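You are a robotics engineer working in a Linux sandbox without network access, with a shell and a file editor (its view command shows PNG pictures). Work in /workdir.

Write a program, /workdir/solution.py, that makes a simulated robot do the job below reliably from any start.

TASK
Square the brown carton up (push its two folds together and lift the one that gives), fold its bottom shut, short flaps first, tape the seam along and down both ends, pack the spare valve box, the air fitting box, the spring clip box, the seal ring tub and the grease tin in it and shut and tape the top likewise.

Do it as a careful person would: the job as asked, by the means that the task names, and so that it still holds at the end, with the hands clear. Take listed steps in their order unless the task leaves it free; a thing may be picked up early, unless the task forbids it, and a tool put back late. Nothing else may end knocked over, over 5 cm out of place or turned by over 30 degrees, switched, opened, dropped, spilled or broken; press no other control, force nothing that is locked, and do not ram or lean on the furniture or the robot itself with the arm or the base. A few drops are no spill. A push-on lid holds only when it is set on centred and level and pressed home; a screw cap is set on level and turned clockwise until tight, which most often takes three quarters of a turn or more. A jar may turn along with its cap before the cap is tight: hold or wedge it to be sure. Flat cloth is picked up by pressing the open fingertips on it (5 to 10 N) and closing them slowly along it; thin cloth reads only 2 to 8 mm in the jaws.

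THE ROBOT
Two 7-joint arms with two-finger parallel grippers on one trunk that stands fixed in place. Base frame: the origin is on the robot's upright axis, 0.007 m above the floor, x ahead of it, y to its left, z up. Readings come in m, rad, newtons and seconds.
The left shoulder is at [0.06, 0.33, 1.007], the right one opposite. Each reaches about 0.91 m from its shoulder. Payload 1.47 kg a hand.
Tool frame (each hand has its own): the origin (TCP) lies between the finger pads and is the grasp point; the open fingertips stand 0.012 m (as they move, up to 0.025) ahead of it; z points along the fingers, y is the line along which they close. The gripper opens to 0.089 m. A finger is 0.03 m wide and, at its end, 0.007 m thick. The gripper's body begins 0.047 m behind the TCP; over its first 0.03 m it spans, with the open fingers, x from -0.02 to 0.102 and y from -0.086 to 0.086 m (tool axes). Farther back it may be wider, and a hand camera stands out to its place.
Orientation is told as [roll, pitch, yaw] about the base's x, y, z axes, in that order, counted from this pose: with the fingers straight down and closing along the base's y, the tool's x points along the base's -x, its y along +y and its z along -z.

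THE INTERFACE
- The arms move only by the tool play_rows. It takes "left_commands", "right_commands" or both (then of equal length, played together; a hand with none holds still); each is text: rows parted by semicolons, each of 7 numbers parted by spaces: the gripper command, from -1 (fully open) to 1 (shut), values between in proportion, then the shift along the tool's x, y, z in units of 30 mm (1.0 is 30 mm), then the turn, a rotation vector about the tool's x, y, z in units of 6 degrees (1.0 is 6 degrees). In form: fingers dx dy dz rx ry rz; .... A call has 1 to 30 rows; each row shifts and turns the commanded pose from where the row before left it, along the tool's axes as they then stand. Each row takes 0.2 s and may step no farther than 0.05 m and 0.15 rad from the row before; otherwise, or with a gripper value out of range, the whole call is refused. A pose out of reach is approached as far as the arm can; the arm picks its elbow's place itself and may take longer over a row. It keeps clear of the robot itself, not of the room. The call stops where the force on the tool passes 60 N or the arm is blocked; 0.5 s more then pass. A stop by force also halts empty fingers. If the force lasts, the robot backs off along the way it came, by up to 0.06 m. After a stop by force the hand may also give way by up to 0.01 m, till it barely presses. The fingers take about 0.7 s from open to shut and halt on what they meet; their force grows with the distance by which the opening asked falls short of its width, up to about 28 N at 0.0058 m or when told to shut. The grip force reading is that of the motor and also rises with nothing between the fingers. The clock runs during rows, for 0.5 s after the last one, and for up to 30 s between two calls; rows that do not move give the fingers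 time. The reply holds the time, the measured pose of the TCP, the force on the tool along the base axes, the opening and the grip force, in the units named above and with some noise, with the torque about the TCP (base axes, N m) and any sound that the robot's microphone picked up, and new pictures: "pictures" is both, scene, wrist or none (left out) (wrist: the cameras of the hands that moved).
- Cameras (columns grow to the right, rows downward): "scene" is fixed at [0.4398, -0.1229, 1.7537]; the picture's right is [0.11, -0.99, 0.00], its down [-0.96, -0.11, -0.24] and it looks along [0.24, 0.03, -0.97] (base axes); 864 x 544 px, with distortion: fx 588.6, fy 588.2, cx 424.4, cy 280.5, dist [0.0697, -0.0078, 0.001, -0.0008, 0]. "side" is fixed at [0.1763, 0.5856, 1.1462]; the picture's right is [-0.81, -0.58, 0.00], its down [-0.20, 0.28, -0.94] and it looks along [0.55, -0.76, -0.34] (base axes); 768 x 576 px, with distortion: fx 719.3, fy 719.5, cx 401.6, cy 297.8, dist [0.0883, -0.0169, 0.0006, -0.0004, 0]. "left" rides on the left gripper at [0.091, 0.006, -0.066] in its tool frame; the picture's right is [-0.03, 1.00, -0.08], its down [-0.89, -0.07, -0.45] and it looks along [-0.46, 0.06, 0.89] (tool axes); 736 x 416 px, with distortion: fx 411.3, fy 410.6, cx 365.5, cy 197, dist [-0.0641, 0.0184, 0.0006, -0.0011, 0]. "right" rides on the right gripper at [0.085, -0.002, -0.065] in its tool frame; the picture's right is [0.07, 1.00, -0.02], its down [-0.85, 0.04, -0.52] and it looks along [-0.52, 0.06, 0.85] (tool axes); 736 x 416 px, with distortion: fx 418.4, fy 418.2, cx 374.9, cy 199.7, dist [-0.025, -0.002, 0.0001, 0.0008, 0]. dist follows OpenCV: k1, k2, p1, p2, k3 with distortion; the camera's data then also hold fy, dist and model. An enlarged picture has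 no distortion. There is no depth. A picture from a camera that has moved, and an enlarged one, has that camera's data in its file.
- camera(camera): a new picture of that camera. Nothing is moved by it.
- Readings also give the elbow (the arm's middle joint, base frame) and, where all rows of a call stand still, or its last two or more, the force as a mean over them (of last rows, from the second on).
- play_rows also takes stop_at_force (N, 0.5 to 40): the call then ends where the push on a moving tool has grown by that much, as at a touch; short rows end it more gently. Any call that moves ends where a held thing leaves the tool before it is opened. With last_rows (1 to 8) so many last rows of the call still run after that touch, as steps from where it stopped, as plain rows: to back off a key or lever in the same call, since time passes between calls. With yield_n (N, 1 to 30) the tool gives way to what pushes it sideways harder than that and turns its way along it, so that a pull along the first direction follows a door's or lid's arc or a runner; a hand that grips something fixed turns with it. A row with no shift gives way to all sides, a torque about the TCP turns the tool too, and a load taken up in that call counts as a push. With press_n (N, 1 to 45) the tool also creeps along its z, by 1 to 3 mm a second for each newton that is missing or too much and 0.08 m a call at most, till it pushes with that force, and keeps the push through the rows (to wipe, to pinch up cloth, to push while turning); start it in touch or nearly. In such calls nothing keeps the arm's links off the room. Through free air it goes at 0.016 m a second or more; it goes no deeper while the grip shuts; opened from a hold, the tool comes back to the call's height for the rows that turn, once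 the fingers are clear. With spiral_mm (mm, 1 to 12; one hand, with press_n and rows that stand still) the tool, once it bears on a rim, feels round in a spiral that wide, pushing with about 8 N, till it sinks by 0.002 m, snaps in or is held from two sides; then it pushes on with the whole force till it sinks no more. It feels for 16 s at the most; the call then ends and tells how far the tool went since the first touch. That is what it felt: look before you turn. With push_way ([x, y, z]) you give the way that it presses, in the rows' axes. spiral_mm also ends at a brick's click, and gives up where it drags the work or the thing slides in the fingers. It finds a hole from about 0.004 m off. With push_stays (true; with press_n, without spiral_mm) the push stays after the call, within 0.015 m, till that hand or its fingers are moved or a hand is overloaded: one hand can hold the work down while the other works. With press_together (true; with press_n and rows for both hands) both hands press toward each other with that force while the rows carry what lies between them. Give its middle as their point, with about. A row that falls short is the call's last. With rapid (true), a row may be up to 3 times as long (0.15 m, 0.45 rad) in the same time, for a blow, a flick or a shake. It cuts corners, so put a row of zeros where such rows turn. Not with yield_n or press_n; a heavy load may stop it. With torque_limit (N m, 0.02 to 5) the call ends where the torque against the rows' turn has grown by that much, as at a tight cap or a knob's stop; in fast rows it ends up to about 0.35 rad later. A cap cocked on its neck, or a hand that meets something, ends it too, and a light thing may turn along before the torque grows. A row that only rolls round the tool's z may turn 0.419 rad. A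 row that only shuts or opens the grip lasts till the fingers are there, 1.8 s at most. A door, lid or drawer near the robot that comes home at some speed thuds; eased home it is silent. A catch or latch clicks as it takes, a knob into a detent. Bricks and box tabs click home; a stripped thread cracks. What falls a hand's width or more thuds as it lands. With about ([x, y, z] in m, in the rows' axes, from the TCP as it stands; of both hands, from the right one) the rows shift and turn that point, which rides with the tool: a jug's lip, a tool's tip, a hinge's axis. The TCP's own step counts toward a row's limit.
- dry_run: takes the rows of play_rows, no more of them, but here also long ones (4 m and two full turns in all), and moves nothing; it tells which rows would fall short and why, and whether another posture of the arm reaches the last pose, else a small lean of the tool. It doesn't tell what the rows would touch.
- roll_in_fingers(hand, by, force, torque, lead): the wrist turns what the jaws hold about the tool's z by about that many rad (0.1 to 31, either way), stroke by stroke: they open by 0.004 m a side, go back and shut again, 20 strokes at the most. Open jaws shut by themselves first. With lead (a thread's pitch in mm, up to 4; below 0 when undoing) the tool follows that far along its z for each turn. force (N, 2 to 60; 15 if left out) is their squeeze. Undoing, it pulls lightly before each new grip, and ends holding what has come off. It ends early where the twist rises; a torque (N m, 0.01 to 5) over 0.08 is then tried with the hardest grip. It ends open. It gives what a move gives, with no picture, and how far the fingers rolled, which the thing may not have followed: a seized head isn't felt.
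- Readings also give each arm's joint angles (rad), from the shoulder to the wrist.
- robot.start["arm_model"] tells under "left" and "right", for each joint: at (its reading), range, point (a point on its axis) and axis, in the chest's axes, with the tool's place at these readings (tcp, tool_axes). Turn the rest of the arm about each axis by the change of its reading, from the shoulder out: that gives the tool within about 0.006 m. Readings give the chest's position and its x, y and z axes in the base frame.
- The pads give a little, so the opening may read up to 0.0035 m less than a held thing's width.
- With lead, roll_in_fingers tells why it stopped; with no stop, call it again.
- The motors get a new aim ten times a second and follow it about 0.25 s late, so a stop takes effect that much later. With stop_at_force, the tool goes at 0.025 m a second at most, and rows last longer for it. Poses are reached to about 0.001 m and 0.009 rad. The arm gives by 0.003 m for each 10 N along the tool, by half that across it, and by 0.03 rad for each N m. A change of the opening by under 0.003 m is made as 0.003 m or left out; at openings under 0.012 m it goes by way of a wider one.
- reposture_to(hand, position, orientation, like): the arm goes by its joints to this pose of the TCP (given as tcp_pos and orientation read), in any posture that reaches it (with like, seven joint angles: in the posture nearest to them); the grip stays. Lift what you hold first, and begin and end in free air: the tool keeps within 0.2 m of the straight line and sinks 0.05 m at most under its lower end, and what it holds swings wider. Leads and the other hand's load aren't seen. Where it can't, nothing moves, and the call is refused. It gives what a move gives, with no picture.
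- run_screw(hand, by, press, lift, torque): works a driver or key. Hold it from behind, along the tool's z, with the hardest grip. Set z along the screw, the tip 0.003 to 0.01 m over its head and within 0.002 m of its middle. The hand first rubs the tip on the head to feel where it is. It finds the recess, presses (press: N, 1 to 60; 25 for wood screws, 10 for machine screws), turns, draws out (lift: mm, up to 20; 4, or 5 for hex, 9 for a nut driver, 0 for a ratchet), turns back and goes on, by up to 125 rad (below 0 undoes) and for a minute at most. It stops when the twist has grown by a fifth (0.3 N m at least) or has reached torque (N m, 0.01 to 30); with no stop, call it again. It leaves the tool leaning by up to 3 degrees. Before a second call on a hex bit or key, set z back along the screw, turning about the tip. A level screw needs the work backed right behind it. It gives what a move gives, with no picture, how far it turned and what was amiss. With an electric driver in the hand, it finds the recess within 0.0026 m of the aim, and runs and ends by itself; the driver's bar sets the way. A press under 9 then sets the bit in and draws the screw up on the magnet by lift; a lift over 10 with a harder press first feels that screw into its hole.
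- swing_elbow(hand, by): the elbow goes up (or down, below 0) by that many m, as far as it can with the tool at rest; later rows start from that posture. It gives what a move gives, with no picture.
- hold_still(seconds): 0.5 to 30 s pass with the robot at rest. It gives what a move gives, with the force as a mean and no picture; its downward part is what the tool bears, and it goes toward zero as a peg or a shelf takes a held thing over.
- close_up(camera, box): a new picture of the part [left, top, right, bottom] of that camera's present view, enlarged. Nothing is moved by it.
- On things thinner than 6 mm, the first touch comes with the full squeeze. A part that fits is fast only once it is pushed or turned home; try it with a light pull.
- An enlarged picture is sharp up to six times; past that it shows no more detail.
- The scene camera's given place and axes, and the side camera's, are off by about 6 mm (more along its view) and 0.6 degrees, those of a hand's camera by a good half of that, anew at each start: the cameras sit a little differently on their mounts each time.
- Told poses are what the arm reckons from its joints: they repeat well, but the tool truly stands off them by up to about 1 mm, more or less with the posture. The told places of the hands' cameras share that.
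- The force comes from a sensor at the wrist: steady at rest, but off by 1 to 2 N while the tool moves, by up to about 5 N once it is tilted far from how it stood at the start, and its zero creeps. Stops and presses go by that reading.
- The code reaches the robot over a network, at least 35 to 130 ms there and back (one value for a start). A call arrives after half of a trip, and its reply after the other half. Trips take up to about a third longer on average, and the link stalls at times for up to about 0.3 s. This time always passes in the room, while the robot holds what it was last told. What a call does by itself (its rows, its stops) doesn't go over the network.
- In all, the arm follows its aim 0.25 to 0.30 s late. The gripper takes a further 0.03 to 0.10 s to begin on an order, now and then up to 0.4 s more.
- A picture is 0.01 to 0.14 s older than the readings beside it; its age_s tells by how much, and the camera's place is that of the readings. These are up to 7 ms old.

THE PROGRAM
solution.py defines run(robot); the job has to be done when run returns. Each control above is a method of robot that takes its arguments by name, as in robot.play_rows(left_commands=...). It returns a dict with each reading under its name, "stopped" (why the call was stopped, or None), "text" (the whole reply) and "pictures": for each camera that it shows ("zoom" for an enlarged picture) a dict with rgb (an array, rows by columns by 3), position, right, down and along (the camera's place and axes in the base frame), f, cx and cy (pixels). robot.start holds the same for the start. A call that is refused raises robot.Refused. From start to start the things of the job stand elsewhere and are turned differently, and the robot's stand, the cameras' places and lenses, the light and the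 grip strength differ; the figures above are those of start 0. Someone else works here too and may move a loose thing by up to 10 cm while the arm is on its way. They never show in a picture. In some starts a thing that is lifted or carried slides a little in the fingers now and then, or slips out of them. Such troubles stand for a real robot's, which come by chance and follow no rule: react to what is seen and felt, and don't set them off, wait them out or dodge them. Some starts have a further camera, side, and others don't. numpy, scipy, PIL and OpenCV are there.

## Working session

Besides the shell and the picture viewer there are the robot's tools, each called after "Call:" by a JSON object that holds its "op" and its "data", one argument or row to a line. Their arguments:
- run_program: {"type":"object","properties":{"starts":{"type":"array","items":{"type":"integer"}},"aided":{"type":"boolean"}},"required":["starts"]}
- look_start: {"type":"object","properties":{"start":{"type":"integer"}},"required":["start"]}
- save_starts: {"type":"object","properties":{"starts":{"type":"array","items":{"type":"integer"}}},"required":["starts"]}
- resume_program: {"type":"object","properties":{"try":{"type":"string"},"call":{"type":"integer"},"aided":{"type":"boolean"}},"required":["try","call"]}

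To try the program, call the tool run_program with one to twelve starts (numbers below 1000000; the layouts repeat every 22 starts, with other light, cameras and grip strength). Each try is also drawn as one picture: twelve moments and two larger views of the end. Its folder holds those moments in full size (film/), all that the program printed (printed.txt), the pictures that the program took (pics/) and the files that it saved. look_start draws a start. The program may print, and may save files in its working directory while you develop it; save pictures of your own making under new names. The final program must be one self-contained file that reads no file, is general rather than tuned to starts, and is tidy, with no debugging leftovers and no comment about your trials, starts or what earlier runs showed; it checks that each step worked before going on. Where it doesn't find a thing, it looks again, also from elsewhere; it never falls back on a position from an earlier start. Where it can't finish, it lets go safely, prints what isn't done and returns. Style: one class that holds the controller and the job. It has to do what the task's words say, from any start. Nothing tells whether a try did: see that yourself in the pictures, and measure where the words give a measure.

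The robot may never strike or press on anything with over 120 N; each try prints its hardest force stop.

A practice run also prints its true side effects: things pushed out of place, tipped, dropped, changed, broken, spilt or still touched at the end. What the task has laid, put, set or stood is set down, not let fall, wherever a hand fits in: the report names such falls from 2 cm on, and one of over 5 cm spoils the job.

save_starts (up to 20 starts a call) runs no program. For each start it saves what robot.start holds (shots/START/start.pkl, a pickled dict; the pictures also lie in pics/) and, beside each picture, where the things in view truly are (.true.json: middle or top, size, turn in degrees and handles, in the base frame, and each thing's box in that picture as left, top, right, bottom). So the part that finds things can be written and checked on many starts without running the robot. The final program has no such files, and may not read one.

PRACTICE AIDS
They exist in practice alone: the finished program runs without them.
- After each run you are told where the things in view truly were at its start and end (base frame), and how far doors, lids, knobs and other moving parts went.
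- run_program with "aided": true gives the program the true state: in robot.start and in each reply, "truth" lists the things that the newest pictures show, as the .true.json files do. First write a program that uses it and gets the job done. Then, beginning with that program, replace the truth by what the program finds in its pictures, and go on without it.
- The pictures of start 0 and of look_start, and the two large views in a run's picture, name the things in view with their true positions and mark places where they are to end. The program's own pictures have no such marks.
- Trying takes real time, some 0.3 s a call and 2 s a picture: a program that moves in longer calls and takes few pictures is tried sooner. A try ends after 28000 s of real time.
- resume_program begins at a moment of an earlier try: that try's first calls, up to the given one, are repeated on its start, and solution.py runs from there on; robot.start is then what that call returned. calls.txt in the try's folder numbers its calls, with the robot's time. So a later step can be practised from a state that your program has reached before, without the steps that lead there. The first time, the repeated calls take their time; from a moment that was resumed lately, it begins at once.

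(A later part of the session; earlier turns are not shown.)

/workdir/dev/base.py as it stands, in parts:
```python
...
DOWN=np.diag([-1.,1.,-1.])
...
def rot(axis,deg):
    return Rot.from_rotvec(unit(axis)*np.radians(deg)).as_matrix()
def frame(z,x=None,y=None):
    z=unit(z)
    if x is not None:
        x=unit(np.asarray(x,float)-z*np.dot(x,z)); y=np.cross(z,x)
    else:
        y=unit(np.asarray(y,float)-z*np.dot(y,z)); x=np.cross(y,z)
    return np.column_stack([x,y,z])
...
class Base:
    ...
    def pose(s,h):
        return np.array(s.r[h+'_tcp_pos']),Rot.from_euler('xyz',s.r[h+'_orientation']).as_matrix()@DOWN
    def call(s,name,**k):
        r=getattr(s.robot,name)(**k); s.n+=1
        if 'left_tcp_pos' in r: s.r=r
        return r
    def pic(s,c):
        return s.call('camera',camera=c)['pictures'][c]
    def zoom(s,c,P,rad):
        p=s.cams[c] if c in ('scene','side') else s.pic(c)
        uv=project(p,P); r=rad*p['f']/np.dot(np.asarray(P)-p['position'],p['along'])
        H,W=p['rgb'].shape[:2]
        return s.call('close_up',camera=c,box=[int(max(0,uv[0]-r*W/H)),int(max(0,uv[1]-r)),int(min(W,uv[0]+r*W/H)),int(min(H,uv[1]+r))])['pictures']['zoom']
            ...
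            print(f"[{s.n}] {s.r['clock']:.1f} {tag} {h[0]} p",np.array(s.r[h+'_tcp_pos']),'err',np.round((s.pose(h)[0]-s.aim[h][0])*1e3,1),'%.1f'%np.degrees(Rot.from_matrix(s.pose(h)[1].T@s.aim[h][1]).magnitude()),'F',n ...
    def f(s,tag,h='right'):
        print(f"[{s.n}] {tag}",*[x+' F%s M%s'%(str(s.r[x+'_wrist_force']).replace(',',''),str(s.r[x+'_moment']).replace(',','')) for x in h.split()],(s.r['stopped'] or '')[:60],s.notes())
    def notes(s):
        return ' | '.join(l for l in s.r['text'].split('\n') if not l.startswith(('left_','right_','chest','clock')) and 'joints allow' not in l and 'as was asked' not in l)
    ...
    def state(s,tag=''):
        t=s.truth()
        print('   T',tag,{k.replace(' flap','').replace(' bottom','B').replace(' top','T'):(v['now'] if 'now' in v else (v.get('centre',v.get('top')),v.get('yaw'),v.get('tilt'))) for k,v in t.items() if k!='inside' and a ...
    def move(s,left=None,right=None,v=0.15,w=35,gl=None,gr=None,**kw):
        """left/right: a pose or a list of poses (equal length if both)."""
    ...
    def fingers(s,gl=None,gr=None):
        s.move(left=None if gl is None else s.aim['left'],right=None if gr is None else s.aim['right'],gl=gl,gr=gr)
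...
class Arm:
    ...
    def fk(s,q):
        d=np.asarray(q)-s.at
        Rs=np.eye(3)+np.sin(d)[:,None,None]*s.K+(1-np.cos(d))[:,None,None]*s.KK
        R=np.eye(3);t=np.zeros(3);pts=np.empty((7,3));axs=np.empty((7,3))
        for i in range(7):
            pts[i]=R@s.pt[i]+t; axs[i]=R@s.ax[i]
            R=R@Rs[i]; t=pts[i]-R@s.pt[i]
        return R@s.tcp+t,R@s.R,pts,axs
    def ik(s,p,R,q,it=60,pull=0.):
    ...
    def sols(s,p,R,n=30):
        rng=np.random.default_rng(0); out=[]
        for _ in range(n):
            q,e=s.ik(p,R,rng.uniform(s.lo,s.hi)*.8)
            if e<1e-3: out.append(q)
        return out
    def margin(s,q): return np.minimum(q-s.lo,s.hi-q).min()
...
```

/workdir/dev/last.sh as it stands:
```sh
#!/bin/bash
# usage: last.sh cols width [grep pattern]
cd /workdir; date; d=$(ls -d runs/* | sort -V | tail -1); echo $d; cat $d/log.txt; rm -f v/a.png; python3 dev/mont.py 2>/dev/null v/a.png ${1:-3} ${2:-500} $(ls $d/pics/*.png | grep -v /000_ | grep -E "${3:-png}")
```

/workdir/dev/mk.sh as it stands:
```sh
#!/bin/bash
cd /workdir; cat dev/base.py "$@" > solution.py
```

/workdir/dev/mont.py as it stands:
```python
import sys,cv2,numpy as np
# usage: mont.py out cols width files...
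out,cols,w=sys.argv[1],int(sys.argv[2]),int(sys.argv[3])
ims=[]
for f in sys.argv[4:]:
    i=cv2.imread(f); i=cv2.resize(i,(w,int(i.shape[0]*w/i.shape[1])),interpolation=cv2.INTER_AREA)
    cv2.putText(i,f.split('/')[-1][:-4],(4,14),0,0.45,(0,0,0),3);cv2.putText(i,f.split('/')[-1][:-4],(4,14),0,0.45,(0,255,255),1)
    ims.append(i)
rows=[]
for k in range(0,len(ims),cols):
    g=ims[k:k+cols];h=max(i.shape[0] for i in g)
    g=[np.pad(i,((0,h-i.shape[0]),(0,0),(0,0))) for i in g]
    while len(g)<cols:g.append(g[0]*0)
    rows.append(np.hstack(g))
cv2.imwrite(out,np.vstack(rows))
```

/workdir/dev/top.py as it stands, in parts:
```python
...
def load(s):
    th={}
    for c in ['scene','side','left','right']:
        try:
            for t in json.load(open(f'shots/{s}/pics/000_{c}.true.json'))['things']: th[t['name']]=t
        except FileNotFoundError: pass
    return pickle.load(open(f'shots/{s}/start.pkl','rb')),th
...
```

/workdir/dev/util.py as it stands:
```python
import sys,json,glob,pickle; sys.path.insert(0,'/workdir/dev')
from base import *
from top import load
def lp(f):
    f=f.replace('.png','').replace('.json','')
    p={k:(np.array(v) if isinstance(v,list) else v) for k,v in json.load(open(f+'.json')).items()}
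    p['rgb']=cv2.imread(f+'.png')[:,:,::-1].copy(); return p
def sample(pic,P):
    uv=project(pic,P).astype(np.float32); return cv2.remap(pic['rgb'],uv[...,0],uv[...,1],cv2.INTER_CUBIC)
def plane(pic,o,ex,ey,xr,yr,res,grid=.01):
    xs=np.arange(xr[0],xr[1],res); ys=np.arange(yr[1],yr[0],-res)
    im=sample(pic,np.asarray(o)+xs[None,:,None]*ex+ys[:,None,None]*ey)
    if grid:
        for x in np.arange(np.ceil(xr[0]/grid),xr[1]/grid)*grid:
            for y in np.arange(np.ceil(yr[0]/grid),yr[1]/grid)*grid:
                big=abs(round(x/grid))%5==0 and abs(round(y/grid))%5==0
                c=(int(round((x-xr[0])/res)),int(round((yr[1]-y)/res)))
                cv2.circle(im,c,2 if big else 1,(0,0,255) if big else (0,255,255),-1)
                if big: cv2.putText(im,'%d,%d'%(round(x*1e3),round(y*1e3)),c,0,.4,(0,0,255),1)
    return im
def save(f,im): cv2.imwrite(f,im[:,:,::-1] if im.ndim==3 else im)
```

View /workdir/v/a.png

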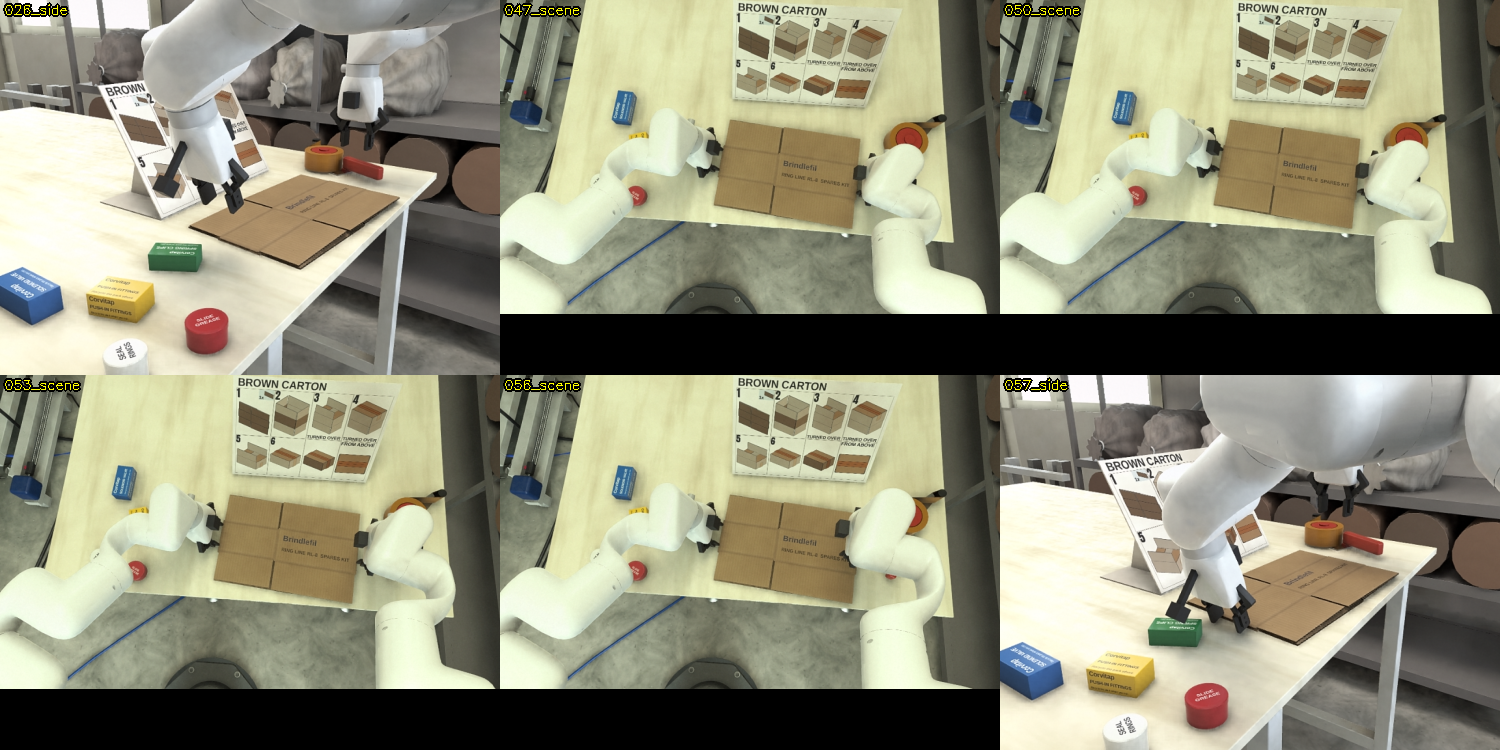

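```bash
cd /workdir && cat >> dev/base.py <<'E'
def outward(yaw,tilt): return rot(Z,yaw)@rot(Y,-tilt)@rot(Z,180)@DOWN
E
cat > dev/e2.py <<'E'
def main(s):
    zt=.753
    p=np.array([.714,.093,zt+.024]); R=outward(31,15); w=.045
    s.move(left=[(p+[-.02,0,.08],R),(p,R)],gl=w+.025,v=.2); s.fingers(gl=w-.008); print(w,s.r['left_opening'],s.r['left_finger_force'])
    q=np.array([.68,.35,p[2]+.001]); Q=outward(0,15)
    s.move(left=[(p+[-.02,0,.08],R),(q+[0,0,.08],Q),(q,Q)],v=.2); s.fingers(gl=w+.02); s.move(left=(q+[0,0,.08],Q))
    u=rot(Z,-93.1)@X; a=np.cross(Z,u)   # u: left->right, a: away from robot
    f=np.array([.663,-.14,zt])-u*.12     # left fold hinge
    RL=frame(-Z,x=-u); RR=frame(-Z,x=u)
    tip=np.array([-.015,0,.0215])
    def at(p,R): return (p-R@tip,R)
    s.move(left=at(f-u*.02+Z*.06,RL),gl=.055,right=at(f+u*.43+Z*.06,RR),gr=.055,v=.2)
    s.move(left=[at(f-u*.02+Z*.001,RL),at(f-u*.004+Z*.001,RL)],right=[at(f+u*.43+Z*.001,RR),at(f+u*.414+Z*.001,RR)])
    for k in range(12):
        s.move(right=at(f+u*(.411-k*.001)+Z*.001,RR)); s.f('push%d'%k,'left right')
        if s.r['right_wrist_force'][1]<-8: break
    p0=s.aim['right'][0]+RR@tip; c=p0-.17*u*np.cos(np.radians(2))-.17*Z*np.sin(np.radians(2))
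    for th in (5,10,20,30,45,60,70,80,90):
        t=np.radians(th); e=max(0,th-60)
        s.move(right=at(c+.17*(u*np.cos(t)+Z*np.sin(t))-Z*th/9000,RR),left=at(f-u*.004+Z*(.001+.03*np.sin(np.radians(e))),rot(a,-e)@RL),v=.05); s.f('th%d'%th,'left right')
        if th in (10,30,60,90): s.pic('scene'); s.state()
    s.pic('side')
    for th in (80,70,60,45,30):
        t=np.radians(th)
        s.move(right=at(c+.17*(u*np.cos(t)+Z*np.sin(t))-Z*.01,RR),v=.05); s.f('th%d'%th,'left right')
    s.pic('scene'); s.state()
E
dev/mk.sh dev/e2.py; sed -n 15,18p runs/010_start0/calls.txt
```

```text
15 35.4 s play_rows
16 36.4 s play_rows
17 37.6 s play_rows
18 41.2 s play_rows
```

Call:
{"op": "resume_program", "data": {
  "try": "runs/010_start0",
  "call": 17,
  "aided": true
}}

```text
start 0: the program ran to its end; ended at 87 s after 41 calls; force stops 0; side effects: sp carton left is still touched; picture: runs/011_start0/film.png
truly, at the start (base frame, m): brown carton middle [0.663, -0.14, 0.755], turned -93.0 degrees; spare valve box middle [0.867, 0.066, 0.772], turned 9.0 degrees; brown carton inside top [0.618, -0.138, 0.841], turned -93.0 degrees; air fitting box middle [0.684, 0.23, 0.77], turned -161.0 degrees; spring clip box middle [0.73, 0.094, 0.768], turned 33.0 degrees; seal ring tub middle [0.617, 0.053, 0.773], turned -44.0 degrees; grease tin middle [0.535, 0.214, 0.769], turned -116.0 degrees; brown carton back bottom flap middle [0.56, -0.305, 0.764], turned to 0.0 degrees (shut 90.0, open 0.0); brown carton front bottom flap middle [0.569, -0.135, 0.755], turned to 0.0 degrees (shut 90.0, open 0.0); brown carton right bottom flap middle [0.562, -0.34, 0.758], turned to -0.0 degrees (shut 90.0, open 0.0); brown carton left bottom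 flap middle [0.575, -0.1, 0.761], turned to 0.0 degrees (shut 90.0, open 0.0); brown carton back wall middle [0.654, -0.31, 0.764], turned to 178.0 degrees (shut 90.0, open 0.0); brown carton left wall middle [0.664, -0.105, 0.761], turned to 2.0 degrees (shut 90.0, open 0.0); brown carton back top flap middle [0.747, -0.315, 0.764], turned to 0.0 degrees (shut 90.0, open 0.0)
truly, at the end (base frame, m): brown carton middle [0.682, -0.055, 0.755], turned -93.0 degrees; spare valve box middle [0.8, 0.3, 0.772], turned 0.0 degrees; brown carton inside top [0.638, -0.053, 0.841], turned -93.0 degrees; air fitting box middle [0.684, 0.23, 0.77], turned -161.0 degrees; spring clip box middle [0.681, 0.351, 0.768], turned 0.0 degrees; seal ring tub middle [0.561, 0.32, 0.773], turned -24.0 degrees; grease tin middle [0.535, 0.214, 0.769], turned -116.0 degrees; brown carton left wall middle [0.684, -0.02, 0.761], turned to 2.0 degrees (shut 90.0, open 0.0); brown carton left bottom flap middle [0.594, -0.016, 0.761], turned to -0.1 degrees (shut 90.0, open 0.0); brown carton left top flap middle [0.774, -0.025, 0.761], turned to 0.2 degrees (shut 90.0, open 0.0); brown carton front bottom flap middle [0.589, -0.051, 0.755], turned to 0.3 degrees (shut 90.0, open 0.0); brown carton front top flap middle [0.776, -0.06, 0.755], turned to 0.1 degrees (shut 90.0, open 0.0); brown carton right wall middle [0.673, -0.26, 0.758], turned to 2.0 degrees (shut 90.0, open 0.0); brown carton right bottom flap middle [0.583, -0.256, 0.757], turned to -0.1 degrees (shut 90.0, open 0.0); red tape gun middle [0.744, -0.55, 0.782], turned -21.0 degrees; brown carton back wall middle [0.674, -0.225, 0.764], turned to 178.0 degrees (shut 90.0, open 0.0)
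truly, parts that move: brown carton back bottom flap turns from 90 (shut) to 0 (open) degrees: 0 at the start, -0.1 to 0.4 on the way, 0.4 at the end; brown carton front bottom flap turns from 90 (shut) to 0 (open) degrees: 0 at the start, -1.2 to 0.3 on the way, 0.3 at the end; brown carton right bottom flap turns from 90 (shut) to 0 (open) degrees: -0 at the start, -0.1 to 0.5 on the way, -0.1 at the end; brown carton left bottom flap turns from 90 (shut) to 0 (open) degrees: 0 at the start, -0.1 to 1.4 on the way, -0.1 at the end; brown carton back wall turns from 90 (shut) to 0 (open) degrees: 178 at the start, 177.9 to 178 on the way, 178 at the end; brown carton left wall turns from 90 (shut) to 0 (open) degrees: 2 at the start, 2 to 2.1 on the way, 2 at the end; brown carton back top flap turns from 90 (shut) to 0 (open) degrees: 0 at the start, 0 to 0 on the way, 0 at the end; brown carton left top flap turns from 90 (shut) to 0 (open) degrees: 0 at the start, 0 to 0.2 on the way, 0.2 at the end
```

```bash
cd /workdir; dev/last.sh 3 450
```

```text
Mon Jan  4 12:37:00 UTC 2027
runs/011_start0
0.045 0.0439 26.8
[10] push0 left F[0.1 -0.2 0.4] M[0.02 0.02 0.0] right F[0.0 0.1 -0.1] M[-0.02 0.01 0.01]  
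[11] push1 left F[0.1 -0.1 0.3] M[0.02 0.01 0.0] right F[0.1 -0.2 0.1] M[-0.02 0.02 0.02]  
[12] push2 left F[0.0 -0.2 0.2] M[0.03 0.01 0.0] right F[0.1 -0.4 0.0] M[0.0 0.02 0.01]  
[13] push3 left F[0.1 -0.1 0.2] M[0.02 0.01 0.0] right F[0.2 -0.4 -0.1] M[0.0 0.03 0.01]  
[14] push4 left F[-0.1 -0.2 0.2] M[0.03 -0.01 0.0] right F[-0.1 -0.4 0.2] M[0.0 -0.01 0.01]  
[15] push5 left F[-0.1 0.1 0.2] M[0.02 -0.02 0.0] right F[0.0 -0.8 0.1] M[0.0 -0.02 -0.02]  
[16] push6 left F[0.0 1.1 0.3] M[0.05 -0.01 -0.04] right F[-0.3 -1.8 0.3] M[-0.02 -0.04 0.04]  
[17] push7 left F[0.2 2.2 0.3] M[0.08 -0.01 -0.06] right F[-0.2 -2.6 0.1] M[-0.04 -0.04 0.02]  
[18] push8 left F[0.0 3.0 0.3] M[0.1 0.02 -0.09] right F[-0.2 -3.5 -0.3] M[-0.06 -0.03 0.02]  
[19] push9 left F[-0.2 3.7 0.7] M[0.08 0.0 -0.12] right F[0.0 -4.3 -0.4] M[-0.1 -0.02 -0.01]  
[20] push10 left F[-0.1 4.0 0.8] M[0.11 0.01 -0.13] right F[-0.1 -4.7 -0.3] M[-0.1 0.0 0.01]  
[21] push11 left F[-0.3 4.6 0.9] M[0.13 -0.01 -0.15] right F[0.0 -5.3 -0.4] M[-0.12 0.01 0.01]  
[22] th5 left F[-0.2 5.0 1.0] M[0.14 0.01 -0.17] right F[0.3 -5.7 -0.6] M[-0.09 0.03 -0.02]  
[23] th10 left F[-0.1 5.6 1.0] M[0.13 0.02 -0.16] right F[0.0 -6.4 -0.1] M[-0.08 0.01 0.02]  
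   T  {'brown carton': ([0.663, -0.132, 0.761], -93.0, 3), 'left wall': 2.0, 'back wall': 178.0}
[25] th20 left F[0.1 8.0 1.3] M[0.13 0.02 -0.19] right F[0.0 -9.3 0.4] M[-0.14 0.09 0.06]  
[26] th30 left F[-0.1 11.7 2.0] M[0.23 0.04 -0.36] right F[0.0 -14.0 2.2] M[-0.19 0.11 0.15]  
   T  {'brown carton': ([0.665, -0.126, 0.777], -93.0, 11), 'left wall': 2.0, 'back wall': 178.0}
[28] th45 left F[0.1 20.2 3.2] M[0.38 0.04 -0.59] right F[-0.5 -24.6 6.4] M[-0.29 0.24 0.41]  
[29] th60 left F[1.1 30.9 4.9] M[0.54 0.13 -0.8] right F[-1.8 -38.6 14.6] M[-0.4 0.38 0.78]  
   T  {'brown carton': ([0.67, -0.102, 0.798], -94.0, 21), 'left wall': 2.1, 'back wall': 178.0}
[31] th70 left F[0.7 2.7 1.3] M[0.13 0.14 0.05] right F[-0.6 -4.0 1.7] M[0.09 0.02 0.13] stopped in row 3 (right hand): the held thing left the tool; stopped in row 3 (right hand): the held thing left the tool; the commanded pose is now the measured one
[32] th80 left F[0.1 -1.7 1.2] M[0.19 0.08 0.0] right F[0.6 0.4 -0.3] M[-0.1 0.06 -0.01] stopped in row 6 (left hand): the arm was blocked (hand on s stops so far: 1 | stopped in row 6 (left hand): the arm was blocked (hand on something outside); the commanded pose is now the measured one
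[33] th90 left F[0.9 12.2 6.1] M[-0.06 0.08 -0.21] right F[0.1 -17.1 6.2] M[0.86 0.33 0.13]  stops so far: 1
   T  {'brown carton': ([0.689, -0.025, 0.816], -92.0, 31), 'left wall': 2.0, 'back wall': 178.0}
[36] th80 left F[0.6 3.3 6.6] M[0.1 0.03 0.02] right F[0.1 -1.7 -0.8] M[0.03 0.09 -0.04]  stops so far: 1
[37] th70 left F[-0.6 2.4 6.6] M[0.26 0.05 -0.02] right F[0.2 -1.5 -1.0] M[-0.04 0.01 0.06] stopped in row 3 (left hand): the held thing left the tool;  stops so far: 1 | stopped in row 3 (left hand): the held thing left the tool; the commanded pose is now the measured one
[38] th60 left F[0.2 0.0 3.7] M[0.11 0.02 -0.02] right F[0.2 0.2 -0.3] M[-0.02 0.04 0.02]  stops so far: 1
[39] th45 left F[0.1 0.1 4.0] M[0.11 0.02 -0.02] right F[0.2 0.1 0.1] M[-0.02 0.04 0.01]  stops so far: 1
[40] th30 left F[0.4 0.1 3.7] M[0.08 0.02 0.0] right F[0.2 0.2 0.1] M[-0.04 0.03 0.01]  stops so far: 1
   T  {'brown carton': ([0.682, -0.055, 0.755], -93.0, 0), 'left wall': 2.0, 'back wall': 178.0}
```

```bash
cd /workdir && sed -n '1,2p;16,19p;25,28p' runs/011_start0/calls.txt; wc -l runs/011_start0/calls.txt
python3 - <<'E'
f='/workdir/dev/base.py'; t=open(f).read()
a=t.index("    def f(s,tag"); b=t.index("    def notes")
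t=t[:a]+'''    def f(s,tag,h='right',m=False):
        j=lambda v,k=1:'['+' '.join('%.*f'%(k,x) for x in v)+']'
        print(f"[{s.n}] {tag}",*[x[0]+' F'+j(s.r[x+'_wrist_force'])+(' M'+j(s.r[x+'_moment'],2) if m else '')+' e'+j((s.pose(x)[0]-s.aim[x][0])*1e3) for x in h.split()],s.notes()[:150])
'''+t[b:]
open(f,'w').write(t)
E
cat > dev/e2.py <<'E'
def main(s):
    zt=.753
    u=rot(Z,-93.1)@X; a=np.cross(Z,u)   # u: left->right, a: away from robot
    f=np.array([.663,-.14,zt])-u*.12     # left fold hinge
    RL=frame(-Z,x=-u); RR=frame(-Z,x=u)
    tip=np.array([-.015,0,.0215])
    def at(p,R): return (p-R@tip,R)
    s.move(right=at(f+u*.405+Z*.001,RR))
    s.zoom('side',f-a*.05+Z*.004,.015); s.zoom('left',f-a*.05+Z*.004,.012)
    for k in (.398,.39,.38,.37):
        s.move(right=at(f+u*k+Z*.001,RR),v=.02); s.f('push%g'%k,'left right')
        if s.r['right_wrist_force'][1]<-30: break
    s.pic('scene'); s.state()
    for h in (.002,.004,.007,.01):
        s.move(right=at(f+u*k+Z*h,RR),v=.02); s.f('lift%g'%h,'left right')
        s.pic('scene'); s.state()
    for k in k-np.array([.005,.01,.015,.02]):
        s.move(right=at(f+u*k+Z*.007,RR),v=.02); s.f('push%g'%k,'left right'); s.state()
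        if s.r['right_wrist_force'][1]<-45: break
    s.pic('scene'); s.state()
E
dev/mk.sh dev/e2.py
```

```text
1 3.9 s reposture_to
2 7.5 s reposture_to
16 36.4 s play_rows
17 37.6 s play_rows
18 37.7 s camera
19 37.8 s camera
25 52.0 s play_rows
26 53.4 s play_rows
27 54.2 s play_rows
28 55.0 s play_rows
58 runs/011_start0/calls.txt
```

Call:
{"op": "resume_program", "data": {
  "try": "runs/011_start0",
  "call": 26,
  "aided": true
}}

```text
start 0: the program ran to its end; ended at 67 s after 24 calls; force stops 0; side effects: sp carton is still touched; sp carton right is still touched; sp carton back is still touched; sp carton left is still touched; picture: runs/012_start0/film.png
truly, at the start (base frame, m): brown carton middle [0.663, -0.14, 0.755], turned -93.0 degrees; spare valve box middle [0.867, 0.066, 0.772], turned 9.0 degrees; brown carton inside top [0.618, -0.138, 0.841], turned -93.0 degrees; air fitting box middle [0.684, 0.23, 0.77], turned -161.0 degrees; spring clip box middle [0.73, 0.094, 0.768], turned 33.0 degrees; seal ring tub middle [0.617, 0.053, 0.773], turned -44.0 degrees; grease tin middle [0.535, 0.214, 0.769], turned -116.0 degrees; brown carton back bottom flap middle [0.56, -0.305, 0.764], turned to 0.0 degrees (shut 90.0, open 0.0); brown carton front bottom flap middle [0.569, -0.135, 0.755], turned to 0.0 degrees (shut 90.0, open 0.0); brown carton right bottom flap middle [0.562, -0.34, 0.758], turned to -0.0 degrees (shut 90.0, open 0.0); brown carton left bottom flap middle [0.575, -0.1, 0.761], turned to 0.0 degrees (shut 90.0, open 0.0); brown carton back wall middle [0.654, -0.31, 0.764], turned to 178.0 degrees (shut 90.0, open 0.0); brown carton left wall middle [0.664, -0.105, 0.761], turned to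 2.0 degrees (shut 90.0, open 0.0); brown carton back top flap middle [0.747, -0.315, 0.764], turned to 0.0 degrees (shut 90.0, open 0.0)
truly, at the end (base frame, m): brown carton middle [0.668, -0.112, 0.755], turned -94.0 degrees; spare valve box middle [0.8, 0.3, 0.772], turned 0.0 degrees; brown carton inside top [0.624, -0.109, 0.841], turned -94.0 degrees; air fitting box middle [0.684, 0.23, 0.77], turned -161.0 degrees; spring clip box middle [0.68, 0.35, 0.768], turned 0.0 degrees; seal ring tub middle [0.561, 0.32, 0.773], turned -24.0 degrees; grease tin middle [0.535, 0.214, 0.769], turned -116.0 degrees; brown carton left wall middle [0.67, -0.076, 0.766], turned to 5.0 degrees (shut 90.0, open 0.0); brown carton right wall middle [0.655, -0.316, 0.762], turned to 5.0 degrees (shut 90.0, open 0.0); brown carton left top flap middle [0.76, -0.082, 0.766], turned to 0.0 degrees (shut 90.0, open 0.0); brown carton left bottom flap middle [0.581, -0.07, 0.766], turned to 0.0 degrees (shut 90.0, open 0.0); brown carton back wall middle [0.657, -0.28, 0.773], turned to 175.0 degrees (shut 90.0, open 0.0); brown carton right bottom flap middle [0.565, -0.31, 0.762], turned to -0.0 degrees (shut 90.0, open 0.0); brown carton right top flap middle [0.745, -0.322, 0.762], turned to -0.0 degrees (shut 90.0, open 0.0); brown carton back bottom flap middle [0.564, -0.274, 0.773], turned to 0.0 degrees (shut 90.0, open 0.0); brown carton front top flap middle [0.762, -0.118, 0.755], turned to 0.0 degrees (shut 90.0, open 0.0)
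truly, parts that move: brown carton back bottom flap turns from 90 (shut) to 0 (open) degrees: 0 at the start, 0 to 0 on the way, 0 at the end; brown carton front bottom flap turns from 90 (shut) to 0 (open) degrees: 0 at the start, 0 to 0 on the way, 0 at the end; brown carton right bottom flap turns from 90 (shut) to 0 (open) degrees: -0 at the start, -0 to -0 on the way, -0 at the end; brown carton left bottom flap turns from 90 (shut) to 0 (open) degrees: 0 at the start, 0 to 0 on the way, 0 at the end; brown carton back wall turns from 90 (shut) to 0 (open) degrees: 178 at the start, 174.4 to 178 on the way, 175 at the end; brown carton left wall turns from 90 (shut) to 0 (open) degrees: 2 at the start, 2 to 5.6 on the way, 5 at the end; brown carton back top flap turns from 90 (shut) to 0 (open) degrees: 0 at the start, 0 to 0 on the way, 0 at the end; brown carton front top flap turns from 90 (shut) to 0 (open) degrees: 0 at the start, 0 to 0 on the way, 0 at the end
```

```bash
cd /workdir; dev/last.sh 2 600 zoom
```

```text
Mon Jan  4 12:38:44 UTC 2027
runs/012_start0
[7] push0.398 l F[0.3 5.8 0.8] e[1.3 3.6 -0.1] r F[-0.1 -6.2 -0.1] e[-1.4 -4.5 -0.1] 
[8] push0.39 l F[0.2 9.6 1.7] e[2.3 6.8 0.0] r F[0.0 -10.8 -0.6] e[-1.8 -9.2 0.0] 
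[9] push0.38 l F[0.4 14.7 2.5] e[3.6 11.6 0.2] r F[-0.5 -16.2 -0.1] e[-1.5 -14.0 1.2] 
[10] push0.37 l F[0.2 19.8 3.7] e[5.1 15.7 -0.1] r F[-0.9 -21.5 0.1] e[-2.3 -19.4 0.8] 
   T  {'brown carton': ([0.666, -0.12, 0.755], -94.0, 0), 'left wall': 2.3, 'back wall': 177.7}
[12] lift0.002 l F[0.4 19.8 3.5] e[5.1 15.9 -0.1] r F[-0.9 -21.5 -0.1] e[-2.4 -19.2 0.7] 
   T  {'brown carton': ([0.666, -0.12, 0.755], -94.0, 0), 'left wall': 2.5, 'back wall': 177.5}
[14] lift0.004 l F[0.4 19.8 3.7] e[5.1 16.0 -0.1] r F[-0.7 -21.6 -0.1] e[-2.5 -19.0 0.4] 
   T  {'brown carton': ([0.666, -0.12, 0.755], -94.0, 0), 'left wall': 3.2, 'back wall': 176.8}
[16] lift0.007 l F[0.6 19.8 3.4] e[5.1 16.0 -0.1] r F[-1.0 -19.8 0.5] e[-2.3 -19.0 1.1] 
   T  {'brown carton': ([0.666, -0.12, 0.755], -94.0, 0), 'left wall': 4.3, 'back wall': 175.7}
[18] lift0.01 l F[0.4 19.9 3.6] e[5.1 16.1 -0.1] r F[-1.0 -20.0 0.3] e[-2.2 -18.6 1.7] 
   T  {'brown carton': ([0.666, -0.12, 0.755], -94.0, 0), 'left wall': 5.6, 'back wall': 174.5}
[20] push0.365 l F[0.4 21.5 3.8] e[5.8 17.8 0.4] r F[-1.0 -24.0 1.0] e[-1.9 -22.0 2.1] 
   T  {'brown carton': ([0.667, -0.118, 0.755], -94.0, 0), 'left wall': 4.6, 'back wall': 175.4}
[21] push0.36 l F[0.2 23.9 4.5] e[6.3 19.9 0.1] r F[-1.2 -26.9 1.2] e[-2.2 -24.6 2.4] 
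   T  {'brown carton': ([0.667, -0.116, 0.755], -94.0, 0), 'left wall': 4.8, 'back wall': 175.2}
[22] push0.355 l F[0.5 26.1 4.7] e[6.9 21.9 0.2] r F[-1.2 -29.3 1.3] e[-2.1 -27.2 2.5] 
   T  {'brown carton': ([0.668, -0.114, 0.755], -94.0, 0), 'left wall': 4.8, 'back wall': 175.2}
[23] push0.35 l F[0.7 28.7 5.1] e[7.8 24.3 0.2] r F[-1.1 -32.0 1.4] e[-2.4 -30.1 3.2] 
   T  {'brown carton': ([0.668, -0.112, 0.755], -94.0, 0), 'left wall': 5.0, 'back wall': 175.0}
   T  {'brown carton': ([0.668, -0.112, 0.755], -94.0, 0), 'left wall': 5.0, 'back wall': 175.0}
```

View /workdir/v/a.png

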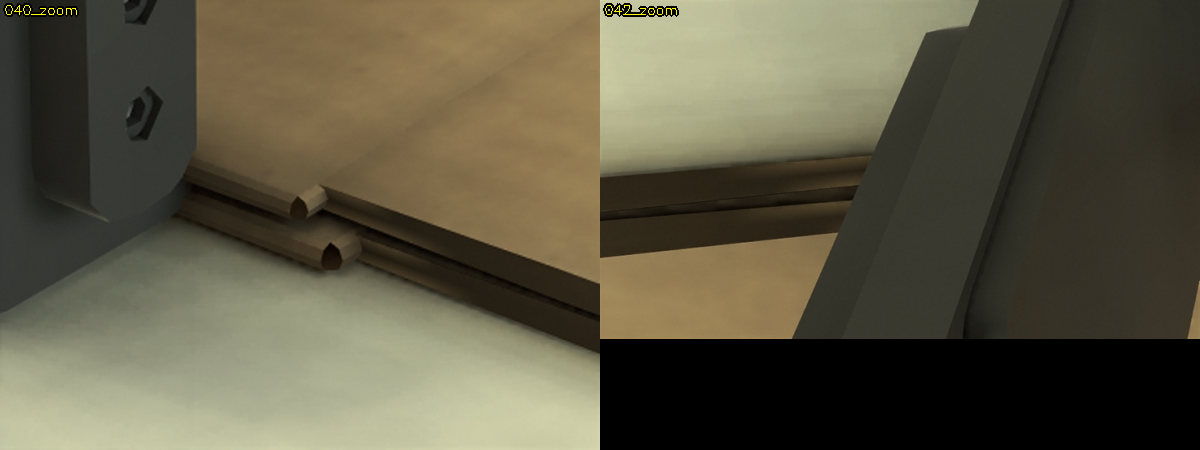

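```bash
cd /workdir
cat > dev/e2.py <<'E'
def main(s):
    zt=.753
    u=rot(Z,-93.1)@X; a=np.cross(Z,u)   # u: left->right, a: away from robot
    f=np.array([.663,-.14,zt])-u*.12     # left fold hinge
    RL=frame(-Z,x=-u); RR=frame(-Z,x=u)
    tip=np.array([-.015,0,.0215])
    def at(p,R): return (p-R@tip,R)
    def both(th,F):
        t=np.radians(th); e=np.clip(th-60,0,30)
        return (at(f+u*(-.002+F/1200)+Z*(.001+.03*np.sin(np.radians(e))),rot(a,-e)@RL),
                at(f+u*(.243+.17*np.cos(t)-F/1200)+Z*(.17*np.sin(t)-.005-th/15000),rot(a,np.clip(th-45,0,20))@RR))
    def go(*ks,**k):
        w=[both(*x) for x in ks]; s.move(left=[x[0] for x in w],right=[x[1] for x in w],**k); s.f(str(ks[-1]),'left right')
    go((2,24),v=.02)
    s.pic('scene')
    for k in ((5,24),(10,18),(20,10),(30,6),(45,4),(60,3),(75,2),(90,1)):
        go(k,v=.04); s.state()
    s.pic('side')
    go((100,1)); s.state()
    for th in (85,70,55,40):
        go((th,-4)); s.state()
    s.call('hold_still',seconds=10); s.state()
    s.pic('side')
E
dev/mk.sh dev/e2.py
```

```text
(no output)
```

Call:
{"op": "resume_program", "data": {
  "try": "runs/011_start0",
  "call": 26,
  "aided": true
}}

```text
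start 0: the program ran to its end; ended at 84 s after 20 calls; force stops 0; side effects: the hand isn't clear of sp carton; picture: runs/013_start0/film.png
truly, at the start (base frame, m): brown carton middle [0.663, -0.14, 0.755], turned -93.0 degrees; spare valve box middle [0.867, 0.066, 0.772], turned 9.0 degrees; brown carton inside top [0.618, -0.138, 0.841], turned -93.0 degrees; air fitting box middle [0.684, 0.23, 0.77], turned -161.0 degrees; spring clip box middle [0.73, 0.094, 0.768], turned 33.0 degrees; seal ring tub middle [0.617, 0.053, 0.773], turned -44.0 degrees; grease tin middle [0.535, 0.214, 0.769], turned -116.0 degrees; brown carton back bottom flap middle [0.56, -0.305, 0.764], turned to 0.0 degrees (shut 90.0, open 0.0); brown carton front bottom flap middle [0.569, -0.135, 0.755], turned to 0.0 degrees (shut 90.0, open 0.0); brown carton right bottom flap middle [0.562, -0.34, 0.758], turned to -0.0 degrees (shut 90.0, open 0.0); brown carton left bottom flap middle [0.575, -0.1, 0.761], turned to 0.0 degrees (shut 90.0, open 0.0); brown carton back wall middle [0.654, -0.31, 0.764], turned to 178.0 degrees (shut 90.0, open 0.0); brown carton left wall middle [0.664, -0.105, 0.761], turned to 2.0 degrees (shut 90.0, open 0.0); brown carton back top flap middle [0.747, -0.315, 0.764], turned to 0.0 degrees (shut 90.0, open 0.0)
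truly, at the end (base frame, m): brown carton middle [0.662, -0.136, 0.755], turned -93.0 degrees; spare valve box middle [0.8, 0.3, 0.772], turned 0.0 degrees; brown carton inside top [0.617, -0.133, 0.841], turned -93.0 degrees; air fitting box middle [0.684, 0.23, 0.77], turned -161.0 degrees; spring clip box middle [0.68, 0.35, 0.768], turned 0.0 degrees; seal ring tub middle [0.561, 0.32, 0.773], turned -24.0 degrees; grease tin middle [0.535, 0.214, 0.769], turned -116.0 degrees; brown carton left wall middle [0.665, -0.089, 0.799], turned to 29.0 degrees (shut 90.0, open 0.0); brown carton right wall middle [0.65, -0.331, 0.796], turned to 29.0 degrees (shut 90.0, open 0.0); brown carton left top flap middle [0.755, -0.095, 0.799], turned to 0.0 degrees (shut 90.0, open 0.0); brown carton left bottom flap middle [0.575, -0.084, 0.799], turned to 0.0 degrees (shut 90.0, open 0.0); brown carton back wall middle [0.653, -0.284, 0.841], turned to 151.0 degrees (shut 90.0, open 0.0); brown carton right top flap middle [0.74, -0.336, 0.796], turned to -0.0 degrees (shut 90.0, open 0.0); brown carton right bottom flap middle [0.56, -0.325, 0.796], turned to -0.0 degrees (shut 90.0, open 0.0); brown carton back top flap middle [0.747, -0.29, 0.841], turned to 0.0 degrees (shut 90.0, open 0.0); brown carton back bottom flap middle [0.559, -0.279, 0.841], turned to 0.0 degrees (shut 90.0, open 0.0)
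truly, parts that move: brown carton back bottom flap turns from 90 (shut) to 0 (open) degrees: 0 at the start, 0 to 0 on the way, 0 at the end; brown carton front bottom flap turns from 90 (shut) to 0 (open) degrees: 0 at the start, 0 to 0 on the way, 0 at the end; brown carton right bottom flap turns from 90 (shut) to 0 (open) degrees: -0 at the start, -0 to -0 on the way, -0 at the end; brown carton left bottom flap turns from 90 (shut) to 0 (open) degrees: 0 at the start, 0 to 0 on the way, 0 at the end; brown carton back wall turns from 90 (shut) to 0 (open) degrees: 178 at the start, 82.8 to 178 on the way, 151 at the end; brown carton left wall turns from 90 (shut) to 0 (open) degrees: 2 at the start, 2 to 97.2 on the way, 29 at the end; brown carton back top flap turns from 90 (shut) to 0 (open) degrees: 0 at the start, 0 to 0 on the way, 0 at the end; brown carton right wall turns from 90 (shut) to 0 (open) degrees: 2 at the start, 2 to 97.2 on the way, 29 at the end
```

```bash
cd /workdir; dev/last.sh 3 450 side
```

```text
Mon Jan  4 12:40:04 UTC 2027
runs/013_start0
[3] (2, 24) l F[0.1 18.6 5.1] e[5.2 15.9 1.2] r F[-0.8 -18.6 -0.2] e[-2.1 -17.8 1.4] 
[5] (5, 24) l F[0.3 18.5 4.9] e[5.2 16.0 1.2] r F[-0.4 -18.4 0.1] e[-2.3 -17.8 0.8] 
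   T  {'brown carton': ([0.665, -0.141, 0.755], -94.0, 0), 'left wall': 5.1, 'right wall': 5.1, 'back wall': 174.9}
[6] (10, 18) l F[1.4 13.6 3.3] e[4.6 11.4 1.1] r F[-0.5 -13.8 0.5] e[-1.3 -12.9 1.0] 
   T  {'brown carton': ([0.665, -0.141, 0.755], -93.0, 0), 'left wall': 10.1, 'right wall': 10.1, 'back wall': 169.9}
[7] (20, 10) l F[0.5 7.2 2.4] e[3.3 6.1 1.2] r F[-0.2 -7.8 0.2] e[-0.8 -7.4 0.4] 
   T  {'brown carton': ([0.664, -0.14, 0.756], -93.0, 1), 'left wall': 18.3, 'right wall': 18.3, 'back wall': 161.7}
[8] (30, 6) l F[1.4 4.8 1.9] e[2.4 3.9 0.7] r F[-0.4 -4.6 0.3] e[-0.2 -4.7 0.2] 
   T  {'brown carton': ([0.664, -0.14, 0.755], -93.0, 0), 'left wall': 28.8, 'right wall': 28.8, 'back wall': 151.2}
[9] (45, 4) l F[0.9 3.7 0.5] e[1.8 3.5 0.2] r F[-0.5 -4.6 1.7] e[-0.4 -4.5 0.6] 
   T  {'brown carton': ([0.664, -0.139, 0.755], -93.0, 0), 'left wall': 43.6, 'right wall': 43.6, 'back wall': 136.4}
[10] (60, 3) l F[0.0 2.7 0.6] e[1.2 2.4 -0.2] r F[0.1 -2.3 -0.3] e[0.3 -0.4 0.8] 
   T  {'brown carton': ([0.663, -0.14, 0.755], -93.0, 0), 'left wall': 59.5, 'right wall': 59.5, 'back wall': 120.5}
[11] (75, 2) l F[-0.3 1.2 0.8] e[0.2 0.1 1.1] r F[0.5 -2.2 -0.5] e[0.0 -0.5 -0.2] 
   T  {'brown carton': ([0.663, -0.142, 0.761], -93.0, 3), 'left wall': 70.3, 'right wall': 70.3, 'back wall': 109.7}
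[12] (90, 1) l F[-0.4 1.0 0.6] e[0.8 0.4 0.4] r F[0.4 -2.0 -0.3] e[0.3 0.1 0.0] 
   T  {'brown carton': ([0.663, -0.143, 0.761], -93.0, 3), 'left wall': 88.7, 'right wall': 88.7, 'back wall': 91.3}
[14] (100, 1) l F[0.4 5.9 -0.1] e[2.6 5.3 -0.2] r F[-0.2 -7.1 0.1] e[1.2 -6.4 0.2] 
   T  {'brown carton': ([0.664, -0.14, 0.76], -93.0, 2), 'left wall': 97.2, 'right wall': 97.2, 'back wall': 82.8}
[15] (85, -4) l F[0.2 0.9 1.7] e[0.9 0.8 0.4] r F[0.4 -1.0 -1.1] e[0.4 -0.2 0.6] 
   T  {'brown carton': ([0.663, -0.136, 0.762], -93.0, 3), 'left wall': 77.8, 'right wall': 77.8, 'back wall': 102.2}
[16] (70, -4) l F[0.2 0.2 0.3] e[1.1 0.9 -0.1] r F[0.3 -0.5 -1.3] e[0.4 -0.7 -0.6] 
   T  {'brown carton': ([0.663, -0.136, 0.761], -93.0, 3), 'left wall': 61.5, 'right wall': 61.5, 'back wall': 118.5}
[17] (55, -4) l F[0.0 -0.1 0.1] e[1.1 0.7 0.1] r F[0.7 -0.4 -0.6] e[0.2 -0.5 -0.2] 
   T  {'brown carton': ([0.662, -0.137, 0.755], -93.0, 0), 'left wall': 51.7, 'right wall': 51.7, 'back wall': 128.3}
[18] (40, -4) l F[0.0 -0.3 0.4] e[0.4 0.4 0.1] r F[0.5 0.2 0.0] e[0.4 -0.2 0.4] 
   T  {'brown carton': ([0.662, -0.136, 0.755], -93.0, 0), 'left wall': 30.3, 'right wall': 30.3, 'back wall': 149.7}
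   T  {'brown carton': ([0.662, -0.136, 0.755], -93.0, 0), 'left wall': 29.0, 'right wall': 29.0, 'back wall': 151.0}
```

View /workdir/v/a.png

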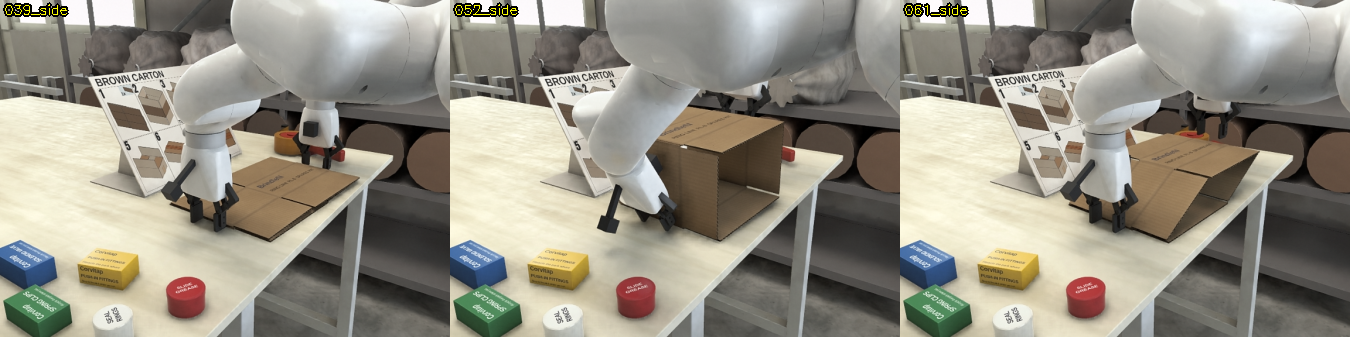

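```bash
cd /workdir
cp dev/e2.py dev/sq.py
cat > dev/post.py <<'E'
import sys; sys.path.insert(0,'/workdir/dev')
from util import *
ST,_=load(0); ARM={h:Arm(ST,h) for h in ('left','right')}
def dense(path,dp=.02,da=.1):
    out=[path[0]]
    for (p,R),(q,Q) in zip(path,path[1:]):
        p=np.array(p);q=np.array(q); rv=Rot.from_matrix(R.T@Q).as_rotvec()
        n=max(1,int(np.ceil(max(np.linalg.norm(q-p)/dp,np.linalg.norm(rv)/da))))
        out+=[(p+(q-p)*k/n,R@Rot.from_rotvec(rv*k/n).as_matrix()) for k in range(1,n+1)]
    return out
def follow(h,path,q):
    A=ARM[h]; qs=[]
    for p,R in path:
        q,e=A.ik(np.array(p),R,q,30)
        if e>1e-3: return None
        qs.append(q)
    return np.array(qs)
def search(h,path,n=60,top=4,show=True):
    A=ARM[h]; path=dense(path); res=[]
    for q in A.sols(np.array(path[0][0]),path[0][1],n):
        qs=follow(h,path,q)
        if qs is None: continue
        m=min(A.margin(x) for x in qs); step=np.abs(np.diff(qs,axis=0)).max() if len(qs)>1 else 0
        P=np.array([A.fk(x)[2] for x in qs]); sg=1 if h=='left' else -1
        ez=P[:,3,2].min(); wz=P[:,4,2].min(); ey=(P[:,3,1]*sg).min()
        sc=min(m,.6)-2*max(0,step-.15)-3*max(0,1.05-ez)-3*max(0,.22-ey)-.1*np.abs(qs[:,[0,2]]).max()
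        res.append((sc,m,step,ez,wz,ey,qs))
    res.sort(key=lambda r:-r[0])
    if show:
        print(h,len(res))
        for r in res[:top]: print('  sc %.2f marg %.2f step %.2f ez %.2f wz %.2f ey %.2f'%r[:6],r[6][0].round(2).tolist(),'->',r[6][-1].round(1).tolist())
    return res
E
cat > dev/k2.py <<'E'
from post import *
zt=.753
u=rot(Z,-93.1)@X; a=np.cross(Z,u)
C0=np.column_stack([u,a,Z]); o0=np.array([.662,-.136,.7565])
def grips(o,C,th,pit=0):
    t=np.radians(th); w=np.array([np.cos(t),0,np.sin(t)])
    R=frame(Y,x=w)@rot(Y,-pit)
    return [(o+C@(np.array([sg*.12,-.115,0])+.085*w),C@R) for sg in (-1,1)]
C1=np.column_stack([-Y,-Z,X]); o1=np.array([.54,-.05,zt+.136])
for pit in (0,10):
  path=[grips(o0,C0,t,pit) for t in (29,90,150,90)]+[grips(o1+[.06,0,-.03],rot(Y,-45)@C1,90,pit),grips(o1,C1,90,pit)]
  for i,h in enumerate(('left','right')): search(h,[p[i] for p in path],150)
E
cd dev; time python3 k2.py
```

```text
Traceback (most recent call last):
  File "/workdir/dev/k2.py", line 1, in <module>
    from post import *
  File "/workdir/dev/post.py", line 3, in <module>
    ST,_=load(0); ARM={h:Arm(ST,h) for h in ('left','right')}
         ~~~~^^^
  File "/workdir/dev/top.py", line 10, in load
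    return pickle.load(open(f'shots/{s}/start.pkl','rb')),th
                       ~~~~^^^^^^^^^^^^^^^^^^^^^^^^^^^^^
FileNotFoundError: [Errno 2] No such file or directory: 'shots/0/start.pkl'

real	0m0.731s
user	0m0.592s
sys	0m0.104s
```

```bash
cd /workdir; sed -i "s|f'shots/|f'/workdir/shots/|g" dev/top.py; time python3 dev/k2.py
```

```text
left 6
  sc -0.68 marg 0.46 step 0.20 ez 0.96 wz 0.72 ey 0.03 [1.65, 1.6, -0.79, 1.5, 1.68, -0.79, -1.17] -> [1.0, 0.7, -1.0, 1.2, 0.6, 1.5, 0.1]
  sc -0.75 marg 0.43 step 0.20 ez 0.96 wz 0.72 ey 0.03 [-1.49, -1.6, 2.36, 1.5, 1.68, -0.79, -1.17] -> [-2.1, -0.8, 2.1, 1.2, 0.6, 1.5, 0.1]
  sc -0.76 marg 0.42 step 0.20 ez 0.96 wz 0.72 ey 0.03 [-1.49, -1.6, 2.35, 1.5, 1.69, -0.78, -1.17] -> [-2.1, -0.7, 2.1, 1.2, 0.6, 1.5, 0.1]
  sc -1.02 marg 0.37 step 0.36 ez 0.98 wz 0.72 ey 0.03 [1.54, 1.5, -0.64, 1.5, 1.52, -0.92, -1.16] -> [1.1, 0.8, -1.2, 1.2, 0.8, 1.6, 0.1]
right 9
  sc -1.35 marg 0.02 step 0.21 ez 0.90 wz 0.75 ey 0.04 [-2.22, -1.49, 2.47, 2.44, 0.67, -1.64, 2.04] -> [-0.4, 0.5, 0.9, 1.4, -0.4, 1.4, 0.5]
  sc -1.35 marg 0.02 step 0.21 ez 0.90 wz 0.75 ey 0.04 [-2.22, -1.49, 2.47, 2.44, 0.67, -1.64, 2.04] -> [-0.4, 0.5, 0.9, 1.4, -0.4, 1.4, 0.5]
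  sc -1.38 marg 0.02 step 0.21 ez 0.90 wz 0.75 ey 0.04 [0.93, 1.49, -0.67, 2.44, 0.67, -1.64, 2.04] -> [2.8, -0.5, -2.3, 1.4, -0.4, 1.4, 0.5]
  sc -1.38 marg 0.02 step 0.21 ez 0.90 wz 0.75 ey 0.04 [0.93, 1.49, -0.67, 2.44, 0.67, -1.64, 2.04] -> [2.8, -0.5, -2.3, 1.4, -0.4, 1.4, 0.5]
left 28
  sc -1.25 marg 0.24 step 0.40 ez 1.00 wz 0.75 ey 0.04 [-1.74, -1.45, 2.67, 1.26, 1.7, -1.02, -1.53] -> [-2.4, -1.0, 2.1, 0.7, 0.8, 1.9, 0.2]
  sc -1.28 marg 0.26 step 0.33 ez 0.92 wz 0.80 ey 0.04 [-1.11, -1.71, 1.85, 1.92, -0.4, 0.2, 1.15] -> [-2.5, -0.9, 2.5, 0.7, 0.5, 1.8, 0.2]
  sc -1.31 marg 0.23 step 0.33 ez 0.93 wz 0.78 ey 0.03 [-1.08, -1.8, 1.84, 1.94, -0.1, 0.18, 0.93] -> [-2.5, -0.9, 2.4, 0.7, 0.6, 1.8, 0.2]
  sc -1.33 marg 0.22 step 0.33 ez 0.90 wz 0.81 ey 0.04 [2.02, 1.67, -1.29, 1.91, -0.51, 0.22, 1.23] -> [0.7, 0.9, -0.7, 0.7, 0.5, 1.8, 0.2]
right 0
real	0m10.700s
user	0m10.568s
sys	0m0.075s
```

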